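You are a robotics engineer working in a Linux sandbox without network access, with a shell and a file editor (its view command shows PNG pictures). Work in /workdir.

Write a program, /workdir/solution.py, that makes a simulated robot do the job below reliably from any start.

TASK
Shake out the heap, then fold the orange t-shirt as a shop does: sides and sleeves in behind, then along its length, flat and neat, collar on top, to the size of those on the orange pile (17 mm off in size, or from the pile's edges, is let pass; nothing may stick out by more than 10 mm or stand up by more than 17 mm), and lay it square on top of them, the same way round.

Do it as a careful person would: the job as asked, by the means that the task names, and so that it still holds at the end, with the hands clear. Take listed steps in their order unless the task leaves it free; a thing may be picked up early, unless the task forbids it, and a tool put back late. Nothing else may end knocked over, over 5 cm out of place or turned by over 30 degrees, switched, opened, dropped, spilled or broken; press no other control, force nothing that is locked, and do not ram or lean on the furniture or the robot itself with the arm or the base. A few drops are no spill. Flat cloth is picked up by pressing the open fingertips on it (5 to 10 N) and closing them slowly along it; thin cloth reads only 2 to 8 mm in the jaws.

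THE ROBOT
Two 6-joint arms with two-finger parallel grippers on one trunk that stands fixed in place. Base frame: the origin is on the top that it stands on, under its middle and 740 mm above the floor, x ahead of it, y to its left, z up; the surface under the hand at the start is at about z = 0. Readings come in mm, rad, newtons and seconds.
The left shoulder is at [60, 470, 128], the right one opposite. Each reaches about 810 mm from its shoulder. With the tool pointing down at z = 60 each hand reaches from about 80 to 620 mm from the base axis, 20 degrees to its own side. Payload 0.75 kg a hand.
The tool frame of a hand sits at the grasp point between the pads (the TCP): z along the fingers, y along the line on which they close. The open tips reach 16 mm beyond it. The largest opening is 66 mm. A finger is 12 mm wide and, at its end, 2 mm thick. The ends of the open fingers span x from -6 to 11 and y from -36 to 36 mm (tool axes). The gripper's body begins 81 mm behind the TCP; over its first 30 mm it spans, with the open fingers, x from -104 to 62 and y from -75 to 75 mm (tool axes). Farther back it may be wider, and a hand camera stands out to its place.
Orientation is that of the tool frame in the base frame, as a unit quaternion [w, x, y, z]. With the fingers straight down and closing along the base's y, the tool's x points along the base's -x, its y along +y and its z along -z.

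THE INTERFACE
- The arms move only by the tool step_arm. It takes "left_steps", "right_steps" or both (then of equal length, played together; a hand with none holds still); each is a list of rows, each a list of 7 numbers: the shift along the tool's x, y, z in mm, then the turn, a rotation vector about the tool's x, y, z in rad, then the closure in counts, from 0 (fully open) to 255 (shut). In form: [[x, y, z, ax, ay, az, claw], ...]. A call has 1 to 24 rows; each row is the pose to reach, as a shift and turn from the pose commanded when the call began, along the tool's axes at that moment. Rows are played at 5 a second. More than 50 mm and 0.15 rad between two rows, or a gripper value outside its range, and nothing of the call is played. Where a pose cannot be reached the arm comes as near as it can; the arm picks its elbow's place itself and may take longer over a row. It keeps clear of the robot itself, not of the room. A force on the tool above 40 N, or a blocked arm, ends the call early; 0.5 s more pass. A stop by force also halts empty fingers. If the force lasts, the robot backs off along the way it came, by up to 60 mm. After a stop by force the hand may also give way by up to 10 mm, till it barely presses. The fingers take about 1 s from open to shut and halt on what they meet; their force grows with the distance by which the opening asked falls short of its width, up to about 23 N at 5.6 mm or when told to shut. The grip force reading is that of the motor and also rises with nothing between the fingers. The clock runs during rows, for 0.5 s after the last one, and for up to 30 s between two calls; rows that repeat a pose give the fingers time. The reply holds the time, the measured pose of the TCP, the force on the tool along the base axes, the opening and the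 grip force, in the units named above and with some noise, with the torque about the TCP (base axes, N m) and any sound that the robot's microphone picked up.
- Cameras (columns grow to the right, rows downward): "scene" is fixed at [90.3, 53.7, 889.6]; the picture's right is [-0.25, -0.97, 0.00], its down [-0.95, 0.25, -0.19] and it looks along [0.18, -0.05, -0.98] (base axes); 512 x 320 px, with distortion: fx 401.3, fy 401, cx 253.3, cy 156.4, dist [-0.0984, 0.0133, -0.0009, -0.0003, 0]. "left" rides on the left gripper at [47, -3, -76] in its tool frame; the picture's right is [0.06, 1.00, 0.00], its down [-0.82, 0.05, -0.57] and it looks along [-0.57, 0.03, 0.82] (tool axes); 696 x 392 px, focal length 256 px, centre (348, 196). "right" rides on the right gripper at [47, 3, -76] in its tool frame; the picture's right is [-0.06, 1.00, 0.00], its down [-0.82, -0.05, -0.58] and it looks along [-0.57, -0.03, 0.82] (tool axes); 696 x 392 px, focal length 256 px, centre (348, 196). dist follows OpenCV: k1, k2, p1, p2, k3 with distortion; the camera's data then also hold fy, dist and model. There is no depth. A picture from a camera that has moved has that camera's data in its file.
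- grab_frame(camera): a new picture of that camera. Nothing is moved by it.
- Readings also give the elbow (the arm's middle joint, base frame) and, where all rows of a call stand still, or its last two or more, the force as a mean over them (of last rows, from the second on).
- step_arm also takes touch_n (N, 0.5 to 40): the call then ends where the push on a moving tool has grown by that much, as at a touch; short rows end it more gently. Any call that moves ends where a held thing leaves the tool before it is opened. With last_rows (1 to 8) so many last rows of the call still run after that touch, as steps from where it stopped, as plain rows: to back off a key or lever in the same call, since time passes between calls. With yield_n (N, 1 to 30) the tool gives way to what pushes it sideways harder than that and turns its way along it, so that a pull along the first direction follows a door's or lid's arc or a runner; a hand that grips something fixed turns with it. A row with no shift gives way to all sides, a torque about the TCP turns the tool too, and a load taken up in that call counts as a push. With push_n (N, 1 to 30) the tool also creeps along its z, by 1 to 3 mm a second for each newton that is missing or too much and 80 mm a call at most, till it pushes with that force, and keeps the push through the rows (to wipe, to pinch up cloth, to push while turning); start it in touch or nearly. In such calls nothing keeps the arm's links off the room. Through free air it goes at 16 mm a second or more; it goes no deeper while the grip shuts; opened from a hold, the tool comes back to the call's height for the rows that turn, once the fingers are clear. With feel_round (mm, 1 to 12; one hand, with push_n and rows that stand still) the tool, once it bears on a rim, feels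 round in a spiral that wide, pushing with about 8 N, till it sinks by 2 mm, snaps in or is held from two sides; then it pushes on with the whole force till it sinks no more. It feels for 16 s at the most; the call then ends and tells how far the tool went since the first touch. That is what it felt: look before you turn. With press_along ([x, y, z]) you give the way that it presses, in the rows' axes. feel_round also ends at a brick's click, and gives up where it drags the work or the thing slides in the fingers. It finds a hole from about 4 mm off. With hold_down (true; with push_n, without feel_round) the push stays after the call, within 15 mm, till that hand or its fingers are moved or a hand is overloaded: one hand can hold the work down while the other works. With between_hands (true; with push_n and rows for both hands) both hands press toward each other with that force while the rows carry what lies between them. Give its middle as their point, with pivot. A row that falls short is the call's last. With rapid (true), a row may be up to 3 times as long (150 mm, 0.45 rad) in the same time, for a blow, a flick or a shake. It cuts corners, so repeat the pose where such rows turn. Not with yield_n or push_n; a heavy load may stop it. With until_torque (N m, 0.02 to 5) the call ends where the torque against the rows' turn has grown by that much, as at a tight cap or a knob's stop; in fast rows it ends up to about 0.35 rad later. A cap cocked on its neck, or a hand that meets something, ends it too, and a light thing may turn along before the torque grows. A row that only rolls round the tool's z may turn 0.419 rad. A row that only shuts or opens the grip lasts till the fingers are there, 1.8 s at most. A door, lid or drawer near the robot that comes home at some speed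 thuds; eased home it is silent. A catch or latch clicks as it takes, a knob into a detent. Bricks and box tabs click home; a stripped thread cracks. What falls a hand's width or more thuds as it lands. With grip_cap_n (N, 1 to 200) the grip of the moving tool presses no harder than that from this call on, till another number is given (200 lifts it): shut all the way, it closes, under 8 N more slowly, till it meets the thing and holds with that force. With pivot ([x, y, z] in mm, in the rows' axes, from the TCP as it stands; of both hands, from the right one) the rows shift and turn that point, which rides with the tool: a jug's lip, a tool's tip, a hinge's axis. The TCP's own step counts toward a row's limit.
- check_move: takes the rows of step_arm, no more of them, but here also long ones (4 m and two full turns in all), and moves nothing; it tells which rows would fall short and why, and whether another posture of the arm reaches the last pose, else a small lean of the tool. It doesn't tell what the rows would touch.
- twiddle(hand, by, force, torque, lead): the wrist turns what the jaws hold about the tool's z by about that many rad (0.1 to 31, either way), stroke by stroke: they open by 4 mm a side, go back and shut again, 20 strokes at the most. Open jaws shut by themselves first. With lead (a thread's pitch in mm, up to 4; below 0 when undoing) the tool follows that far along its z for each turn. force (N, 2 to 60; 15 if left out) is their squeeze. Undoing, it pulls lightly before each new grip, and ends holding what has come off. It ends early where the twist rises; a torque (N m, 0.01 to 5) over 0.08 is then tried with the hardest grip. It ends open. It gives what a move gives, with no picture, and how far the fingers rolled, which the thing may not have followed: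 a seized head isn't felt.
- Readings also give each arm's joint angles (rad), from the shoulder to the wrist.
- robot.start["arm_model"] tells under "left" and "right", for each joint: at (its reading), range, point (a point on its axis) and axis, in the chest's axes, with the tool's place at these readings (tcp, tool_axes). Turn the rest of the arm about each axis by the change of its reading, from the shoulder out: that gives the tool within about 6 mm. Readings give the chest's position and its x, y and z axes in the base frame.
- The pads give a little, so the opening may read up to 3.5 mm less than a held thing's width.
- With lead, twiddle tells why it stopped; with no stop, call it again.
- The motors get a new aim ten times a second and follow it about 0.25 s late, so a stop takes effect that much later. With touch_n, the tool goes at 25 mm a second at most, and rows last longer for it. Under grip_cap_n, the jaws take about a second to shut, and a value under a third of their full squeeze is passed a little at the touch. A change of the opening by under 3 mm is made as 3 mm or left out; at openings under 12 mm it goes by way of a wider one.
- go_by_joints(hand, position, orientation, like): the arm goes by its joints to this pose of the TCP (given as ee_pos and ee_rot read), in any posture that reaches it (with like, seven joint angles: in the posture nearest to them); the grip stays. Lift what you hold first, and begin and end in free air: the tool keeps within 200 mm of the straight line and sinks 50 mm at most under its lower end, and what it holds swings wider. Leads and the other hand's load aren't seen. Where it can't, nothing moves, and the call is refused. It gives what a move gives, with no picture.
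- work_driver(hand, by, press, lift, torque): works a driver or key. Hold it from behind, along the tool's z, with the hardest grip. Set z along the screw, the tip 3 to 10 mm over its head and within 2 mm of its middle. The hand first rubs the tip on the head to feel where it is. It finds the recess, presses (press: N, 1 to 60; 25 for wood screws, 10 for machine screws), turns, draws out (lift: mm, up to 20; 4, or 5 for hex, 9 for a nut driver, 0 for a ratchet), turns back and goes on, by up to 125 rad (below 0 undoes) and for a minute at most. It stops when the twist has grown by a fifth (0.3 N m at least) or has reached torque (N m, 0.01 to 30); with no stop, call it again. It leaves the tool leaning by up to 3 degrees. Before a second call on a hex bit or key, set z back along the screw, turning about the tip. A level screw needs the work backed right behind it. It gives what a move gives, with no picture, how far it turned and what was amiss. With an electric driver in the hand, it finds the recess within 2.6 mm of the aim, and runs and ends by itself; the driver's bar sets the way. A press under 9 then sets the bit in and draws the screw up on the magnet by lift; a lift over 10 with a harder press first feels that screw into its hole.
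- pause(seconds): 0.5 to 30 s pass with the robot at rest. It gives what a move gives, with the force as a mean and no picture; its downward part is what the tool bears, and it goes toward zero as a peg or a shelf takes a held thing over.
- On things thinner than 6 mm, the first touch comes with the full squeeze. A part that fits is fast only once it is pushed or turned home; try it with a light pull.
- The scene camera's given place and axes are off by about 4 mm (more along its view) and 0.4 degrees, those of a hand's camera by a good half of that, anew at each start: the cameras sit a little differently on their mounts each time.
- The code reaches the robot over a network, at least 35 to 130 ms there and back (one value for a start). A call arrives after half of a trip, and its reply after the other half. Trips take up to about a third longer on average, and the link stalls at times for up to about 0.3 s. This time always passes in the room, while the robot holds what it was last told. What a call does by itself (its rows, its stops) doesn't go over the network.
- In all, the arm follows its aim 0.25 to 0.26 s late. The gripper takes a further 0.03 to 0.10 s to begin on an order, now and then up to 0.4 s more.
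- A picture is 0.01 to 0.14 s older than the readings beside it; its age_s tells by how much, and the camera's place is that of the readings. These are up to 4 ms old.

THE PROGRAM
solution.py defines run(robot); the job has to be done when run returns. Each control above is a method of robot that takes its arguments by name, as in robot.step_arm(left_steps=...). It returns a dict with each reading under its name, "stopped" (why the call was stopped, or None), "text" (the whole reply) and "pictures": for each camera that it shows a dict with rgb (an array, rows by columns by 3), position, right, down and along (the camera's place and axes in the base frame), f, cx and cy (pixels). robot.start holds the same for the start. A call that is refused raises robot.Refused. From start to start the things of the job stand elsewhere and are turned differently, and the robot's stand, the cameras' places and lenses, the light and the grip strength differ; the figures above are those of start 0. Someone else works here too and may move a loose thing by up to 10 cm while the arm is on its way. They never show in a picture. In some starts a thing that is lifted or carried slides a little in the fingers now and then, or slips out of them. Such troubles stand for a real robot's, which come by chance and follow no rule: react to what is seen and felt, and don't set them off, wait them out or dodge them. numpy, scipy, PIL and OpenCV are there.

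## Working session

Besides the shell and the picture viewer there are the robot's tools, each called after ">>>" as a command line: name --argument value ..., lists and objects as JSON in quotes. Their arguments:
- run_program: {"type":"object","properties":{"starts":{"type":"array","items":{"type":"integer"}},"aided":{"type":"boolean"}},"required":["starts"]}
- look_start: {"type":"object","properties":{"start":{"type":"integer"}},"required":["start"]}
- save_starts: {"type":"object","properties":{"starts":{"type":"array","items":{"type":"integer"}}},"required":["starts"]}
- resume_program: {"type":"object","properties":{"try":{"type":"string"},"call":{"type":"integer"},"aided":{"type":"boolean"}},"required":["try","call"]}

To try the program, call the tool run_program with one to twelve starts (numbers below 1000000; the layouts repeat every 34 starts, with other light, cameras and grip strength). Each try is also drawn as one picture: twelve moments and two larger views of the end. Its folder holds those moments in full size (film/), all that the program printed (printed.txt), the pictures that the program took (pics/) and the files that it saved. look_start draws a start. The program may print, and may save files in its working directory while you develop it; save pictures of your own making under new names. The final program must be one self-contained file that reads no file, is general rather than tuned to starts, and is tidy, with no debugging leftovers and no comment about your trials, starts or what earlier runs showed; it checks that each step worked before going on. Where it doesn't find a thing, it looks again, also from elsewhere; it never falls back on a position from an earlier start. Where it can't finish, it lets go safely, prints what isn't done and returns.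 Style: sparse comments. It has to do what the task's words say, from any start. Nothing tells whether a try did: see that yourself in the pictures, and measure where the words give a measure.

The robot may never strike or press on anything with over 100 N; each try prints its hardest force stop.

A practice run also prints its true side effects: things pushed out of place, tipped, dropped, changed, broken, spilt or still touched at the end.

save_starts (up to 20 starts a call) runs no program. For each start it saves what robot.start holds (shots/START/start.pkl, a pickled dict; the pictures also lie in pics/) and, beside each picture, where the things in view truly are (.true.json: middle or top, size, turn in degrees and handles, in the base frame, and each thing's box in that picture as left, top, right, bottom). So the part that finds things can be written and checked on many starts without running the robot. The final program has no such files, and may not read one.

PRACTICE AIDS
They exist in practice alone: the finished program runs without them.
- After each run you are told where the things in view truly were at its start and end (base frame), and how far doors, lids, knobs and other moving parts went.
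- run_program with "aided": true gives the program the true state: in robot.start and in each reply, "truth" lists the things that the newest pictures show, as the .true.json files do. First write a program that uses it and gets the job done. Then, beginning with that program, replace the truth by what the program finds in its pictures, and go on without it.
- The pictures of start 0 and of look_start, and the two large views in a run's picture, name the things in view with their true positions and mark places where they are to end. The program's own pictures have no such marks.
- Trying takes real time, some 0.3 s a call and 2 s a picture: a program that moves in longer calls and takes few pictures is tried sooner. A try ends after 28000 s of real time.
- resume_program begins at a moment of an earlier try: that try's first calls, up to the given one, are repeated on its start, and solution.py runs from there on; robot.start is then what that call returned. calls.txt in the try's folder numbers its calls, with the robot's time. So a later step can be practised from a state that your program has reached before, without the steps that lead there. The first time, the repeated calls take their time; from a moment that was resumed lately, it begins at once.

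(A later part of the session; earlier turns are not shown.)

View /workdir/view/a.png

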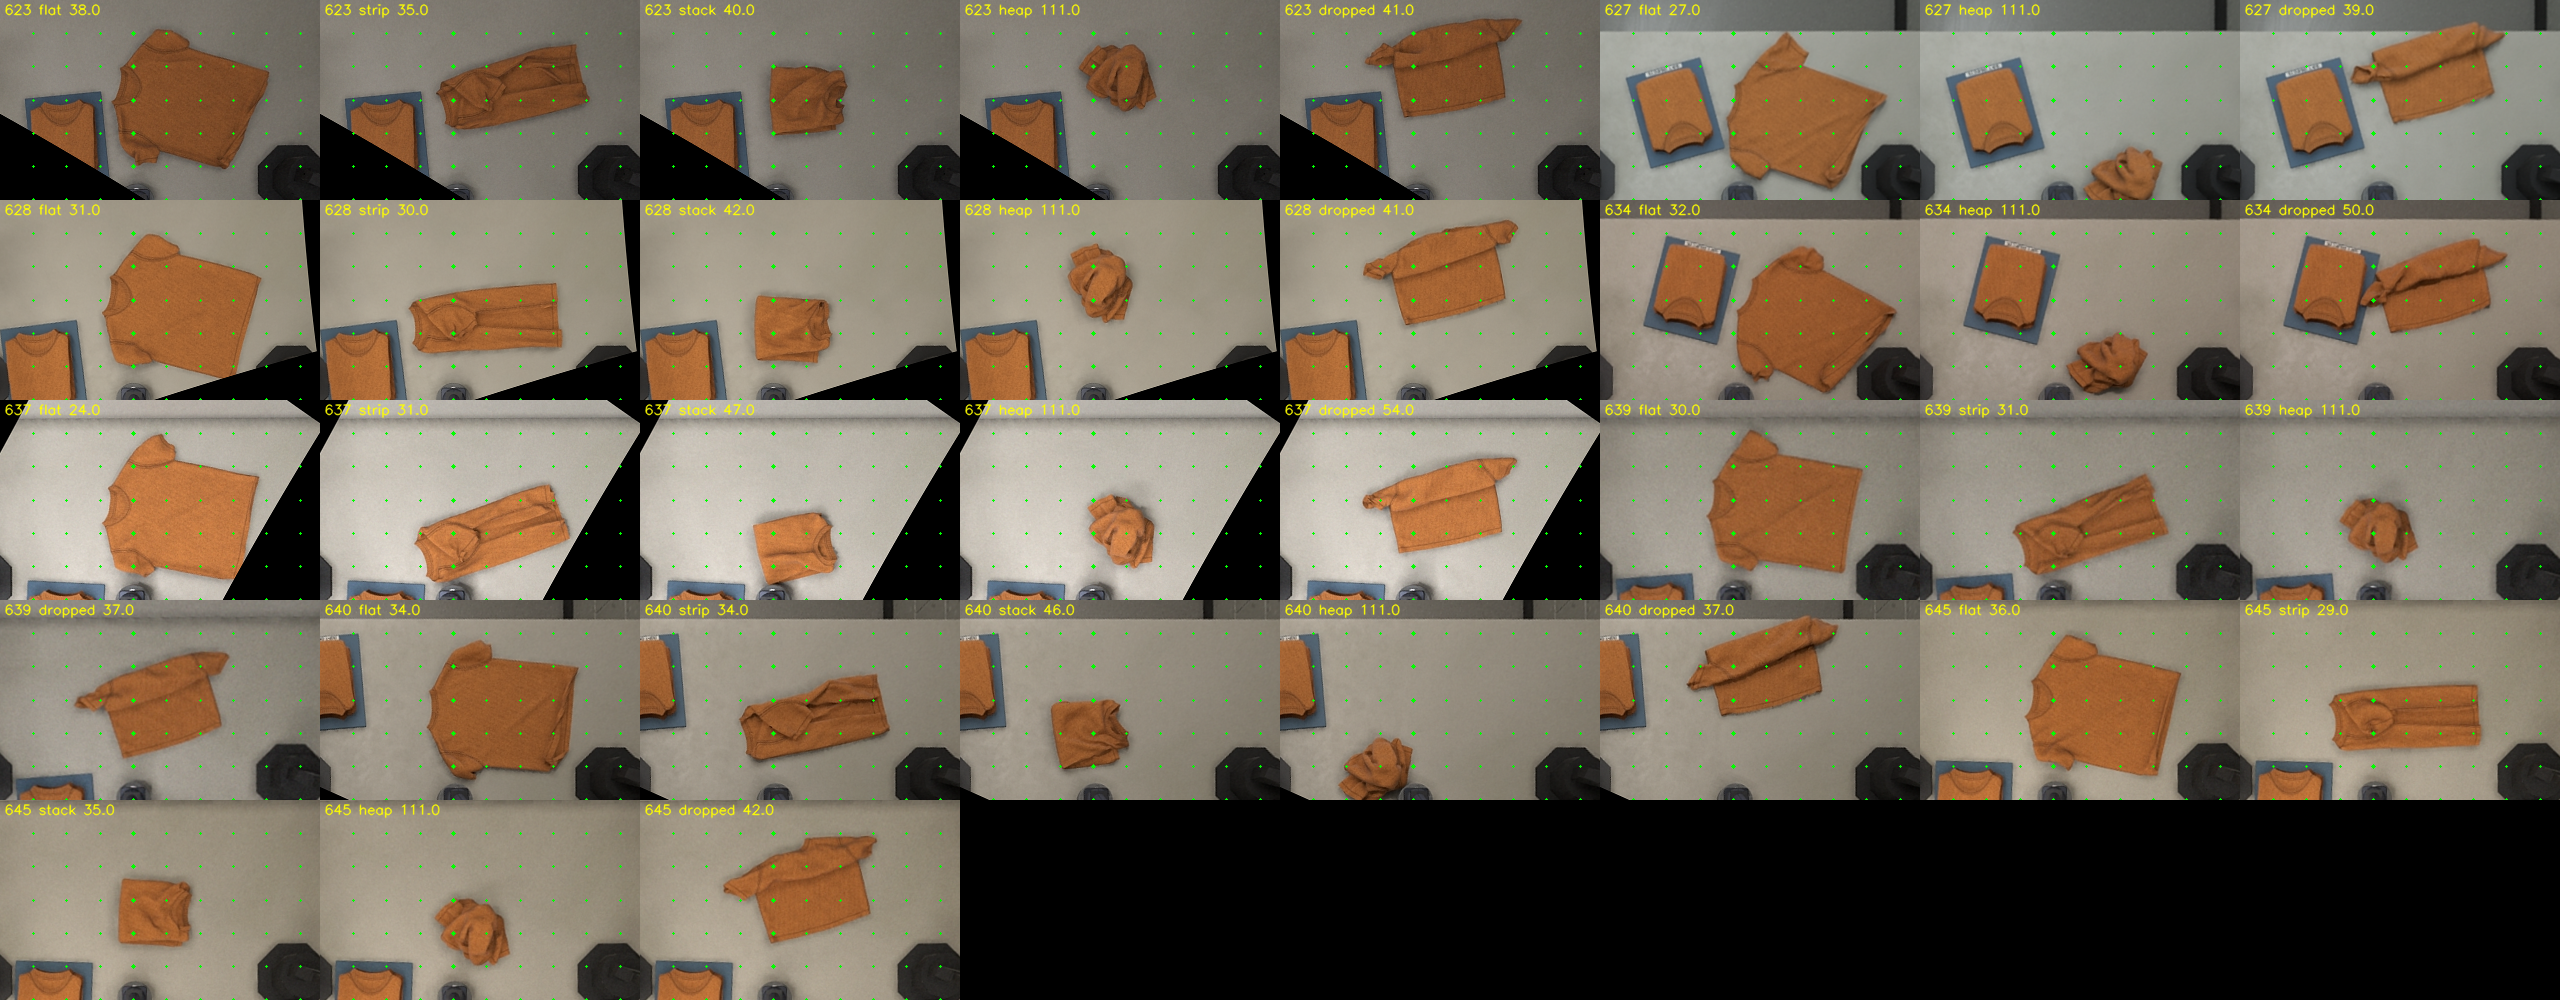

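```bash
cd /workdir; ls; wc -l g/*; cat g/a_core.py g/z_debug.py g/z_variants.txt
```

```text
g
pics
runs
shots
solution.py
src
start0
tools
view
  220 g/a_core.py
  175 g/b_see.py
  143 g/c_find.py
  147 g/d_plan.py
  181 g/e_hands.py
  552 g/f_job.py
   72 g/z_debug.py
    2 g/z_variants.txt
 1492 total
"""Shakes out a t-shirt, folds it as a shop does and lays it on the pile. Lengths in mm, angles in rad."""
import contextlib
import itertools
import math
import re

import cv2
import numpy as np
from scipy.spatial.transform import Rotation

HANDS = ("left", "right")
SIDE = {"left": 1, "right": -1}
SHOULDER = {"left": np.array([60.0, 470.0, 128.0]), "right": np.array([60.0, -470.0, 128.0])}
MAST_TOP = np.array([-140.0, 0.0, 680.0])
X, Y = np.eye(2)
DOWN = np.diag([-1.0, 1.0, -1.0])
OPEN, SHUT = 0, 255
TIP = 16.0
EYE = np.array([47.0, 0.0, -92.0])
# The gripper and wrist as balls, in tool axes from the fingertips.
BALLS = np.array([(0, 57, -112), (0, -57, -112), (-80, 0, -120), (-80, 0, -152), (40, 0, -100), (0, 0, -120), (0, 0, -170), (0, 0, -216)], float)
RADII = np.array([24, 24, 29, 30, 24, 40, 40, 42], float)

# Landmarks of the flat shirt as (from the hem, from the centre line).
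HEM, ARMPIT, CUFF_LOW, CUFF, SEAM, COLLAR, NAPE = np.array(
    [(0, 154), (250, 150), (238, 180), (305, 232), (385, 150), (430, 58), (414, 0)], float)
# Length and width of a folded shirt, of the pile's outline without the collar's points, and of the board under it.
FOLDED, PILE, BOARD = np.array([(229, 189), (212, 178), (280, 230)], float)
PILE_TOP = 50.0
# The size folded to, and how far from the fold a folded shirt turns when it is towed by that.
LENGTH, WIDTH, AXLE = 226.0, 178.0, 160.0


class Failed(Exception):
    pass


def vec(*a):
    return np.array(a, float)


def xyz(p, z):
    return vec(p[0], p[1], z)


def norm(v):
    return np.linalg.norm(v, axis=-1)


def unit(v):
    return v / max(norm(v), 1e-9)


def wrap(a):
    return (a + math.pi) % (2 * math.pi) - math.pi


def heading(a):
    return np.stack([np.cos(a), np.sin(a)], -1)


def angle_of(v):
    return np.arctan2(v[..., 1], v[..., 0])


def left_of(u):
    return np.stack([-u[..., 1], u[..., 0]], -1)


def turned(v, angle):
    return math.cos(angle) * v + math.sin(angle) * left_of(v)


def counts(width):
    return SHUT * (1 - width / 66)


def spin(axes, *angles):
    angles = np.stack(np.broadcast_arrays(*angles), -1)
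    return Rotation.from_euler(axes, angles.reshape(-1, len(axes))).as_matrix().reshape(*angles.shape[:-1], 3, 3)


def tool(yaw, pitch=0.0):
    """Tool axes facing `yaw`, jaws closing across it, the fingers swung forward by `pitch`."""
    return spin("ZY", yaw, -pitch) @ DOWN


def edge_tool(yaw, facing, lean, pitch=0.0):
    """Jaws closing along `yaw`, the fingers leaning that way; facing +1 faces to the right of it."""
    return spin("ZY", yaw, -lean) @ tool(-facing * math.pi / 2, pitch)


def swung(R, toward, angle):
    """The tool axes R with the fingers swung toward a level direction."""
    return Rotation.from_rotvec(angle * vec(toward[1], -toward[0], 0)).as_matrix() @ R


def turn_between(a, b):
    return Rotation.from_matrix(a.T @ b).as_rotvec()


class Frame:
    """Table axes: v points along `yaw`, u to the left of it."""

    def __init__(self, origin, yaw):
        self.origin, self.yaw = np.asarray(origin, float), yaw
        self.v = heading(yaw)
        self.u = left_of(self.v)

    def at(self, s, t):
        return self.origin + np.multiply.outer(s, self.u) + np.multiply.outer(t, self.v)

    def of(self, p):
        return (p - self.origin) @ self.u, (p - self.origin) @ self.v

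    def moved(self, s, t=0.0, turn=0.0):
        return Frame(self.origin + np.asarray(s)[..., None] * self.u + np.asarray(t)[..., None] * self.v, self.yaw + turn)

    def ways(self, ways):
        """Fingertips and tool axes given in this frame's axes, in the base's."""
        tips, R, cost = ways
        Q = spin("ZY", self.yaw, 0)[..., None, :, :]
        return (Q @ tips[..., None])[..., 0] + (self.origin @ np.eye(2, 3))[..., None, :], Q @ R, cost


class Pose:
    """Where the fingertips are, the tool's axes and the closure."""

    def __init__(self, tip, R, grip=SHUT):
        self.tip, self.R, self.grip = np.array(tip, float), np.array(R, float), grip

    def but(self, by=(0, 0, 0), grip=None):
        return Pose(self.tip + by, self.R, self.grip if grip is None else grip)

    def toward(self, other, t):
        R = self.R @ Rotation.from_rotvec(t * turn_between(self.R, other.R)).as_matrix()
        return Pose(self.tip + t * (other.tip - self.tip), R, self.grip + t * (other.grip - self.grip))

    @property
    def tcp(self):
        return self.tip - TIP * self.R[:, 2]


class Arms:
    """Base-frame motion on top of step_arm. When mirrored, left and right swap in all that is read and sent."""

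    def __init__(self, robot):
        self.robot, self.now = robot, robot.start
        self.flip, self.name = vec(1, 1, 1), {h: h for h in HANDS}
        self.cmd = {h: self.measured(h, OPEN if self.opening(h) > 30 else SHUT) for h in HANDS}

    def mirror(self):
        m = vec(1, -1, 1)
        other = dict(zip(HANDS, HANDS[::-1]))
        self.flip, self.name = self.flip * m, {h: self.name[other[h]] for h in HANDS}
        self.cmd = {other[h]: Pose(P.tip * m, P.R * np.outer(m, m), P.grip) for h, P in self.cmd.items()}

    def read(self, h, what):
        return np.array(self.now[f"{self.name[h]}_{what}"], float)

    def measured(self, h, grip=SHUT):
        R = Rotation.from_quat(np.roll(self.read(h, "ee_rot"), -1)).as_matrix() * np.outer(self.flip, self.flip)
        return Pose(self.read(h, "ee_pos") * self.flip + TIP * R[:, 2], R, grip)

    def tip(self, h):
        return self.measured(h).tip

    def force(self, h):
        return self.read(h, "force") * self.flip

    def opening(self, h):
        return float(self.read(h, "opening"))

    def picture(self, camera):
        camera = self.name.get(camera, camera)
        cam = dict(self.robot.grab_frame(camera=camera)["pictures"][camera])
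        return {**cam, **{k: np.array(cam[k], float) * self.flip for k in ("position", "right", "down", "along")}}

    def rows(self, legs, step, turn):
        """Cuts legs ({hand: Pose}, with an optional least row count "n") into rows."""
        hands = [h for h in HANDS if any(h in leg for leg in legs)]
        at, rows = {h: self.cmd[h] for h in hands}, []
        for leg in legs:
            to = {h: leg.get(h, at[h]) for h in hands}
            n = max([leg.get("n", 1)] + [math.ceil(max(
                norm(to[h].tcp - at[h].tcp) / step, norm(turn_between(at[h].R, to[h].R)) / turn) - 1e-6) for h in hands])
            rows += [{h: at[h].toward(to[h], (k + 1) / n) for h in hands} for k in range(n)]
            at = to
        return rows

    def go(self, *legs, **options):
        """Plays the legs; False if the arms were stopped or fell short."""
        step, turn = (135, 0.4) if options.get("rapid") else (44, 0.135)
        rows = [{h: within_reach(h, P) for h, P in row.items()} for row in self.rows(legs, step, turn)]
        rows = self.rows(rows, step + 4, turn + 0.01)
        return all(self.play(rows[k:k + 24], **options) for k in range(0, len(rows), 24))

    def play(self, rows, **options):
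        steps = {}
        for h in rows[0]:
            c = self.cmd[h]
            steps[self.name[h] + "_steps"] = [
                [*map(float, c.R.T @ (r[h].tcp - c.tcp) * self.flip),
                 *map(float, turn_between(c.R, r[h].R) * self.flip * self.flip[1]), int(round(r[h].grip))] for r in rows]
        way = options.get("press_along", vec(0, 0, 1))
        if "press_along" in options:
            options["press_along"] = [float(v) for v in way * self.flip]
        self.now = self.robot.step_arm(**steps, **options)
        stopped, text = self.now["stopped"], self.now["text"]
        short = [int(k) for k in re.findall(r"out of reach[^\n]*?row (\d+)", text)]
        for h in rows[0]:
            last = rows[min(short) - 1 if short else -1][h]
            if stopped or self.name[h] + " hand out of reach" in text:
                last = self.measured(h, last.grip)
            elif "push_n" in options:
                down = last.R @ way
                last = last.but(by=down * (self.tip(h)[2] - 9 - last.tip[2]) / down[2])
            self.cmd[h] = last
        trace(self, rows, options)  # DEBUG
        return not (stopped or short)


import json
import time

T0 = time.time()
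VAR = {"width": 56, "inset": 17, "open": 28, "free": 36, "cuff": 10, "sleeve": (26, 12), "roll": 26, "arc": 1.5, "crab": 0.35, "tight": 800, "low": 105, "bias": (14, 5), "accept": 14, "tow": 35, "gain": 0.8, "near": 0.08, "askew": 60, "rounds": 4, "cap": 175, "axle": 160.0, "hem": 12, "line": 0,
       "angle": math.pi / 2, "corner": 24, "bite": 56, "seam": 46, "loft": 0.8, "flip": 0.7, "apart": 4, "tuck": 0.6, "taut": 2, "land": 19}
VARIANTS = []
JOB = []


def log(*a):
    with open("log.txt", "a") as f:
        print(*a, file=f)


def tag(name):
    log("==", name, JOB[1])
    if name in ("dropped", "flat") and JOB[0].now["time"] > VAR["cap"]:
        raise TimeoutError


def snap(job, name, *cams):
    job.picture("scene")
    tag(name)
    for cam in cams:
        job.picture(cam)


def begin(robot, job):
    JOB[:] = job, 0
    picture = job.picture

    def counted(camera):
        JOB[1] += camera == "scene"
        return picture(camera)
    job.picture = counted
    if VARIANTS:
        seed = int(np.asarray(robot.start["pictures"]["scene"]["position"]).dot([7, 13, 29]))
        VAR.update(VARIANTS[IDS.get(seed, seed) % len(VARIANTS)])
    globals()["AXLE"] = VAR["axle"]
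    log("VAR", VAR)


def trace(arms, rows, options):
    n = arms.now
    s = f"[t={n['time']:.1f} r={time.time()-T0:.0f}] {len(rows)}r {[k for k in options] or ''}"
    for h in rows[0]:
        w = rows[-1][h].tip
        s += f" | {h[0]} {np.round(w).astype(int).tolist()} e{np.round(arms.tip(h)-w).astype(int).tolist()} op {arms.opening(h)} F{np.round(arms.force(h)).astype(int).tolist()}"
    log(s.replace(", ", ","))
    at = [{h: r.get(h, arms.cmd[h]) for h in HANDS} for r in rows]
    P = {h: (np.array([r[h].tip for r in at]), np.array([r[h].R for r in at])) for h in HANDS}
    m = {h: arms.room.margin(h, *P[h]) for h in rows[0]}
    m["gap"] = gap(*P.values())
    for k, v in m.items():
        if v.min() < 2:
            log("    TIGHT", k, round(v.min()), "row", v.argmin(), [at[v.argmin()][h].tip.round().tolist() for h in HANDS if k in (h, "gap")])
    for line in n["text"].split("\n"):
        if line and not line.startswith(("left_", "right_", "time", "chest", "left joints", "right joints")):
            log("    !", line)
    for t in n.get("truth") or []:
        if t["name"] == "orange t-shirt":
            log("    truth", str((np.array(t["own_corners"] + [t["neck"]]) * arms.flip).astype(int).tolist()).replace(" ", ""), "open", t["lies_open"], "top", t["top_z"])
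    rec = {k: v for k, v in n.items() if k not in ("pictures", "text")}
    rec["cmd"] = {h: [arms.cmd[h].tip.tolist(), arms.cmd[h].R.tolist(), arms.cmd[h].grip] for h in HANDS}
    with open("data.jsonl", "a") as f:
        f.write(json.dumps(rec, default=lambda o: np.asarray(o).tolist()) + "\n")


IDS = {}
VARIANTS = [{'low': 120}, {}, {'low': 120}, {}, {'low': 120}, {'low': 120}, {}, {}, {}, {'low': 120}, {}, {}]
IDS = {28649: 0, 23894: 1, 35168: 2, 34853: 3, 27327: 4, 32149: 5, 29447: 6, 30768: 7, 27974: 8, 32283: 9, 31113: 10, 31535: 11}
```

```bash
cd /workdir; cat g/d_plan.py g/e_hands.py
```

```text
def wrist_and_elbow(h, tip, R):
    """Where wrist and elbow are for a pose, and its margin to the arm's limits, roughly in mm."""
    w = tip - 216 * R[..., 2] - SHOULDER[h]
    d, r = norm(w), norm(w[..., :2])
    c = d.clip(50, 605)
    up = np.arctan2(w[..., 2], r) + np.arccos((306**2 + c * c - 300**2) / (2 * 306 * c))
    out, z = w * (1, 1, 0) / (r[..., None] + 1e-9), vec(0, 0, 1)
    elbow = 306 * (np.cos(up)[..., None] * out + np.sin(up)[..., None] * z)
    fore = (w * (c / d)[..., None] - elbow) / 300
    side = np.cross(z, out)
    along, across, over = ((a[..., None] * R).sum(-2) for a in (fore, side, np.cross(fore, side)))
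    q2, q4 = math.pi / 2 - up - 0.196, np.arctan2(across[..., 2], -over[..., 2])
    q5, q6 = np.arccos(along[..., 2].clip(-1, 1)), np.arctan2(-along[..., 1], -along[..., 0])
    slack = np.min([602 - d, d - 196, r - 45, 300 * (1.21 - q2), 200 * (2.16 - q5), 200 * (q5 - 0.25),
                    200 * (2.6 - abs(q4)), 200 * (2.9 - abs(q6)), elbow[..., 0] + 125, 125 - SIDE[h] * elbow[..., 1]], 0)
    return w + SHOULDER[h], elbow + SHOULDER[h], slack


def body(tip, R):
    return tip[..., None, :] + BALLS @ np.swapaxes(R, -1, -2)


def gap(a, b):
    """The room between two grippers, each given as (tips, axes)."""
    return (norm(body(*a)[..., None, :] - body(*b)[..., None, :, :]) - RADII[:, None] - RADII).min((-1, -2))


def short_of(margin, wanted=20):
    return (wanted - margin).clip(0) + 3 * (-margin).clip(0)


def leanings(tip, R, step=0.4, most=1.2, dislike=25):
    """Ways to be at a place, as (tips, axes, costs): R itself and R leant to any side."""
    w = patch(vec(0, 0), most, step).reshape(-1, 2)
    w = np.pad(w[norm(w) < most + 0.05], ((0, 0), (0, 1)))
    return np.broadcast_to(tip, w.shape), Rotation.from_rotvec(w).as_matrix() @ R, dislike * norm(w)


def within_reach(h, P):
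    if wrist_and_elbow(h, P.tip, P.R)[2] > 3:
        return P
    tips, R, cost = leanings(P.tip, P.R, 0.05)
    return Pose(P.tip, R[np.argmin(cost + 5 * short_of(wrist_and_elbow(h, tips, R)[2], 4))], P.grip)


class Site:
    """A place to grip, by a point of the cloth's edge and the way inward from it.

    With `facing` (+1 or -1) the outer finger goes under the edge; without, both fingers pinch `depth` inside it.
    A grip that reads less than `thick` has missed some layers."""

    def __init__(self, edge, inward, facing=0, pitch=0.0, depth=15, width=44, lean=0.15, z=0.0, skew=0.24, thick=1.2):
        self.edge, self.inward, self.facing, self.z = np.array(edge, float), inward, facing, z
        self.pitch, self.depth, self.width, self.lean, self.skew, self.thick = pitch, depth, width, lean, skew, thick

    def ways(self, skews=5, pitches=17):
        skew, pitch = (a.ravel() for a in np.meshgrid(np.linspace(-self.skew, self.skew, skews), np.linspace(-0.8, 0.8, pitches)))
        yaw, cost = angle_of(self.inward) + skew, 7 * abs(skew) / self.skew + 12 * abs(pitch - self.pitch)
        if not self.facing:
            return np.tile(xyz(self.edge + self.depth * self.inward, self.z), (len(yaw), 1)), tool(yaw, pitch), cost
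        R = edge_tool(yaw, self.facing, self.lean, pitch)
        return xyz(self.edge - 9 * self.inward, self.z) + self.facing * self.width / 2 * R[..., 1], R, cost


class Room:
    """What the hands and the shirt have to keep clear of."""

    def __init__(self):
        self.limit, self.wall, self.pile, self.top = 480.0, True, None, PILE_TOP

    def free(self, P, foot=100):
        """How far table points lie from the table's ends and from the robot's feet."""
        back = np.maximum(P[..., 0] + 40, 25 - self.off_board(P))
        return np.min([self.limit - P[..., 0], back, norm(P) - 48, *(norm(P - s[:2]) - foot for s in SHOULDER.values())], 0)

    def off_board(self, P):
        return -depth_in(P, self.pile.origin, self.pile.yaw, BOARD)

    def surface(self, P):
        """The height at which cloth lies that hangs down from the pile."""
        return PILE_TOP * np.clip(1 + depth_in(P, self.pile.origin, self.pile.yaw, FOLDED + 10) / 85, 0, 1)

    def margin(self, h, tip, R):
        wrist, elbow, slack = wrist_and_elbow(h, tip, R)
        arm = wrist[..., None, :] + (elbow - wrist)[..., None, :] * vec(0.2, 0.33, 0.6)[:, None]
        C = np.concatenate([body(tip, R), arm], -2)
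        flat, z = C[..., :2], C[..., 2]
        up = unit(MAST_TOP)
        far = [z + 12, norm(C - (C @ up)[..., None] * up) - 22, np.hypot((norm(flat) - 45).clip(0), (z - 50).clip(0)),
               *(np.hypot((norm(flat - s[:2]) - 68).clip(0), (z - 190).clip(0)) for s in SHOULDER.values())]
        if self.wall:
            far.append(self.limit - 5 - C[..., 0])
        if self.pile:
            beside = -depth_in(flat, self.pile.origin, self.pile.yaw, FOLDED)
            far.append(np.hypot(beside.clip(0), (z - self.top).clip(0)) + 6)
        foot = np.maximum(np.minimum(norm(tip[..., :2] - SHOULDER[h][:2]) - 112, norm(tip[..., :2]) - 55), tip[..., 2] - 90)
        before_mast = np.maximum(wrist[..., 0] + 20, SIDE[h] * tip[..., 1])
        return np.min([slack, foot, before_mast, (np.min(far, 0) - np.append(RADII, (70, 70, 36))).min(-1)], 0)

    def strain(self, ways, F=None, via=((0, 0, 40),)):
        """How badly each choice among the hands' ways suits, come to by `via`; F holds the frames they are given in."""
        costs = []
        for h, way in ways.items():
            tips, R, cost = F.ways(way) if F else way
            costs.append(cost + short_of(np.min([self.margin(h, tips + by, R) for by in ((0, 0, 0), *via)], 0)))
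        if len(ways) == 1:
            return costs[0][..., None]
        a, b = ways.values()
        return costs[0][..., :, None] + costs[1][..., None, :] + short_of(gap((a[0][:, None], a[1][:, None]), b[:2]), 14)

    def best(self, ways, **options):
        strain = self.strain(ways, **options)
        picks = np.unravel_index(strain.argmin(), strain.shape)
        log("    strain", round(strain.min()))  # DEBUG
        return {h: Pose(w[0][k], w[1][k]) for (h, w), k in zip(ways.items(), picks)}

    def aim(self, h, tip, R, grip=SHUT):
        """The pose with the fingertips at `tip`, leaning from R no more than reach and room demand."""
        tips, R, cost = leanings(tip, R, 0.1)
        return Pose(tip, R[np.argmin(cost + short_of(self.margin(h, tips, R)))], grip)

    def clear(self, h, P):
        """The pose, shifted and leant as little as keeps the arm clear."""
        by = np.array(list(itertools.product(range(-120, 121, 40), range(-120, 121, 40), (0, 60))))
        tips, R, cost = leanings(P.tip, P.R, 0.2, 0.8)
        cost = cost + 0.2 * norm(by)[:, None] + short_of(self.margin(h, tips + by[:, None], np.broadcast_to(R, (len(by), *R.shape))))
        i, j = np.unravel_index(cost.argmin(), cost.shape)
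        return Pose(P.tip + by[i], R[j], P.grip)

    def apart(self, leg):
        """The leg, with the two grippers leant away from each other if they would meet."""
        if not all(h in leg for h in HANDS) or gap(*((leg[h].tip, leg[h].R) for h in HANDS)) > 5:
            return leg
        poses = self.best({h: leanings(leg[h].tip, leg[h].R, 0.15, 0.6) for h in HANDS}, via=())
        return {**leg, **{h: P.but(grip=leg[h].grip) for h, P in poses.items()}}

    def place(self, cost, centre, yaw):
        """The frame round the preferred one that has the least cost."""
        best = vec(0, 0, 0)
        for span, n in (((200, 200, 0.6), (9, 9, 7)), ((36, 36, 0.14), (5, 5, 5))):
            x = best + np.stack(np.meshgrid(*map(np.linspace, np.negative(span), span, n)), -1).reshape(-1, 3)
            total = cost(Frame(centre + x[:, :2], yaw + x[:, 2])) + 0.08 * norm(x[:, :2]) + 30 * abs(x[:, 2])
            best = x[total.argmin()]
        log("    place", np.round(centre + best[:2]), round(yaw + best[2], 2), "cost", round(total.min()))  # DEBUG
        return Frame(centre + best[:2], yaw + best[2])


def seen(found, what):
    if found is None:
        raise Failed(f"{what} is not to be seen")
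    return found


class Hands(Arms):
    """Takes hold of cloth, carries it and lets it go."""

    def __init__(self, robot):
        super().__init__(robot)
        self.room, self.holding, self.laid = Room(), set(), False
        self.aim = self.room.aim
        # Where each hand's readings put a point, less where the scene camera puts it.
        self.offset = {h: vec(0, 0) for h in HANDS}

    def move(self, *legs, **options):
        """Plays the legs; where an arm falls short, it goes on with those that follow."""
        legs = [self.room.apart(leg) for leg in legs]

        def distance(leg):
            return max(norm(self.tip(h) - leg[h].tip) for h in HANDS if h in leg)

        for attempt in range(3):
            arrived = self.go(*legs, **options)
            if any(self.opening(h) < 1.2 for h in self.holding):
                raise Failed("the shirt slipped out of a hand")
            if arrived or distance(legs[-1]) < 15:
                return
            if attempt and self.now["stopped"]:
                break
            legs = legs[np.argmin([distance(leg) for leg in legs]) + 1:] or legs[-1:]
        if distance(legs[-1]) > 30:
            raise Failed("an arm did not get where it should")

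    def travel(self, poses, *then):
        """Goes through free air, each hand swinging round its shoulder and rolling the way that its wrist can."""
        n = 2 + int(max(norm(P.tip - self.cmd[h].tip) for h, P in poses.items()) / 90)
        legs = [{} for _ in range(n - 1)]
        for h, P in poses.items():
            ends = []
            for Q in (self.cmd[h], P):
                out = (Q.tip - SHOULDER[h])[:2]
                yaw = angle_of(out) + wrap(math.atan2(-Q.R[1, 0] - Q.R[0, 1], Q.R[1, 1] - Q.R[0, 0]) - angle_of(out))
                ends.append((vec(angle_of(out), norm(out), yaw), Pose(Q.tip, spin("ZY", -yaw, 0) @ Q.R, Q.grip)))
            (a, A), (b, B) = ends
            for k, leg in enumerate(legs, 1):
                (bearing, radius, yaw), M = a + (b - a) * k / n, A.toward(B, k / n)
                z = max(M.tip[2], min(190, 100 + 50 * min(k, n - k))) if n > 4 else M.tip[2]
                leg[h] = self.room.clear(h, Pose(xyz(SHOULDER[h][:2] + radius * heading(bearing), z), spin("ZY", yaw, 0) @ M.R, P.grip))
        self.move(*legs, poses, *then)

    def park(self, hands=HANDS):
        poses = {h: Pose((300, 530 * SIDE[h], 250), tool(-0.9 * SIDE[h]), OPEN) for h in hands}
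        poses = {h: P for h, P in poses.items() if norm(self.cmd[h].tip - P.tip) > 5}
        if poses:
            self.travel(poses)

    def settle(self, tips, tries=1):
        """Brings the fingertips as they are read to these places."""
        for attempt in range(tries):
            if attempt and all(norm((p - self.tip(h))[:2]) < 4 for h, p in tips.items()):
                break
            poses = {h: self.aim(h, self.cmd[h].tip + np.clip(p - self.tip(h), -30, 30), self.cmd[h].R) for h, p in tips.items()}
            self.go({**self.room.apart(poses), "n": 2})

    def hover(self, poses, height=24):
        legs = [{h: P.but(by=(0, 0, z)) for h, P in poses.items()} for z in (height + 20, height)]
        if any(norm(self.cmd[h].tip - P.tip) > 90 for h, P in poses.items()):
            self.travel({h: self.aim(h, P.tip + (0, 0, 110), P.R, P.grip) for h, P in poses.items()}, *legs)
        else:
            self.move(*legs)
        # A press leaves the arm's aim at an unknown height, so take it anew from the readings.
        for h in poses:
            self.cmd[h] = self.cmd[h].but(by=(0, 0, self.tip(h)[2] - 3 - self.cmd[h].tip[2]))

    def locate(self, h, view, site, first):
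        """Where the hand's own camera puts the site's edge point."""
        close = Map([Picture(self.picture(h))], view.z, view.half)
        if first:
            self.offset[h] = shift_between(view, close, site.edge, self.offset[h] / 2)
        edge, n = site.edge + self.offset[h], site.inward
        rim = close.edge(edge + 22 * n, -n, 8, 60)
        log("    align", h, np.round(self.offset[h]), "rim", rim and round((rim[0] - edge) @ n, 1))  # DEBUG
        return rim[0] if rim and abs((rim[0] - edge) @ n) < (6 if first else 30) else edge

    def press_and_shut(self, poses, force):
        """Presses the open fingertips down at these poses and shuts them slowly along what they rest on."""
        options, above = {"push_n": force}, {}
        for h, P in poses.items():
            up = P.R[:, 2] / P.R[2, 2]
            if len(poses) == 1:
                up, options["press_along"] = vec(0, 0, 1), -self.cmd[h].R[2]
            above[h] = P.but(by=13 * up + xyz(np.clip(self.cmd[h].tip - self.tip(h), -6, 6), 0))
        legs = [{**above, "n": 2}, {**above, "n": 6}]
        for k in range(1, 10):
            t = min(k / 7, 1)
            legs.append({h: P.but(by=t * vec(0, 0, -33 * (1 - P.grip / SHUT) * abs(P.R[2, 1])) + 0.8 * (-1) ** k * P.R[:, 0],
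                                  grip=P.grip + t * (SHUT - P.grip)) for h, P in above.items()})
        if not self.go(*legs, **options):
            self.go({**{h: self.cmd[h].but(grip=SHUT, by=(0, 0, -6)) for h in poses}, "n": 2})

    def grab(self, view, sites, lift=30):
        """Grips at the sites and lifts. Gives, by hand, the edge point beside the tips and how far inside it they shut."""
        todo, grips = dict(sites), {}
        for attempt in range(3):
            poses = {h: P.but(grip=counts(todo[h].width)) for h, P in self.room.best({h: s.ways() for h, s in todo.items()}).items()}
            self.hover({h: P.but(by=xyz(self.offset[h], 0)) for h, P in poses.items()})
            edges = {h: self.locate(h, view, s, attempt == 0) if view else s.edge + self.offset[h] for h, s in todo.items()}
            self.press_and_shut({h: P.but(by=xyz(edges[h] - todo[h].edge, 0)) for h, P in poses.items()}, 5 + attempt)
            for h, s in todo.items():
                depth = (self.tip(h)[:2] - edges[h]) @ s.inward
                grips[h] = self.tip(h)[:2] - depth * s.inward, depth
            self.go({h: within_reach(h, Pose(xyz(self.cmd[h].tip, s.z + lift), self.cmd[h].R)) for h, s in todo.items()})
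            for h in todo:  # DEBUG
                self.picture(h)  # DEBUG
                log("GRIP", h, "op", self.opening(h), "in", round(grips[h][1]), "side", round((grips[h][0] - edges[h]) @ left_of(todo[h].inward)))  # DEBUG
            self.holding |= {h for h, s in todo.items() if self.opening(h) >= (s.thick if attempt < 2 else 1.2)}
            todo = {h: s for h, s in todo.items() if h not in self.holding}
            if not todo:
                return grips
            for h, s in todo.items():
                s.width, s.depth, s.lean = min(s.width + 6, 64), s.depth + (12 if self.opening(h) >= 1.2 else 4), (0.3, 0.0, 0.0)[attempt]
                if s.facing:
                    along = left_of(s.inward)
                    s.edge = s.edge + 8 * np.sign((corner(view, s.edge, 45) - s.edge) @ along) * along
            partly = [h for h in todo if self.opening(h) >= 1.2]
            if partly:
                self.move({h: self.cmd[h].but(by=(0, 0, 14 - lift)) for h in partly})
                self.release({h: -todo[h].inward for h in partly})
        raise Failed("the fingers did not get the cloth")

    def release(self, outward, width=32, back=32):
        """Opens the jaws, the lower finger staying where it is, and draws them out level."""
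        self.holding -= set(outward)
        opened = {h: self.cmd[h].but(grip=counts(width), by=xyz(3 * d, 0) + 0.4 * width * self.cmd[h].R[2, 1] * self.cmd[h].R[:, 1])
                  for h, d in outward.items()}
        clear = {}
        for h, P in opened.items():
            tip = P.tip + xyz(back * outward[h], 10)
            if self.room.off_board(tip[:2]) < 22:
                tip[2] = max(tip[2], np.interp(self.room.off_board(tip[:2]), (0, 22), (72, 35)))
            clear[h] = self.aim(h, tip, P.R, P.grip)
        self.go({**opened, "n": 2}, self.room.apart({**clear, "n": 3}))
        self.rise(outward)

    def brace(self, hands):
        """Raises the aims by as much as the arms would sink at their next move."""
        sink = {h: norm((self.cmd[h].tip - SHOULDER[h])[:2]) / 27 + self.tip(h)[2] - self.cmd[h].tip[2] for h in hands}
        self.go({h: self.cmd[h].but(by=(0, 0, max(z, 0))) for h, z in sink.items()})

    def rise(self, hands):
        up = {}
        for h in hands:
            P = self.cmd[h]
            out = (P.tip - SHOULDER[h])[:2]
            up[h] = self.aim(h, P.tip + xyz(unit(out) * np.interp(norm(out), (120, 170, 700, 770), (50, 0, 0, -60)), 90), P.R, P.grip)
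        self.go(self.room.apart(up))

    def shake(self, *shifts):
        top = {h: self.cmd[h] for h in HANDS}
        self.move(*[{h: P.but(by=by) for h, P in top.items()} for by in (*shifts, (0, 0, 0), (0, 0, 0))], rapid=True)

    def span(self):
        return (self.tip("left") - self.tip("right")) * (1, 1, 0)

    def stretch(self, limit):
        """Draws the hands apart until they stay behind their aim as the cloth pulls; gives their distance."""
        apart, least = norm((self.cmd["left"].tip - self.cmd["right"].tip)[:2]), None
        while apart < limit - 1:
            step = min(50, limit - apart)
            self.move({h: self.cmd[h].but(by=SIDE[h] * step / 2 * unit(self.span())) for h in HANDS})
            apart += step
            behind = apart - norm(self.span())
            log("    stretch", round(apart), round(behind))  # DEBUG
            least = min(behind, 18 if least is None else least)
            if behind > least + 20:
                return norm(self.span())
        return apart
```

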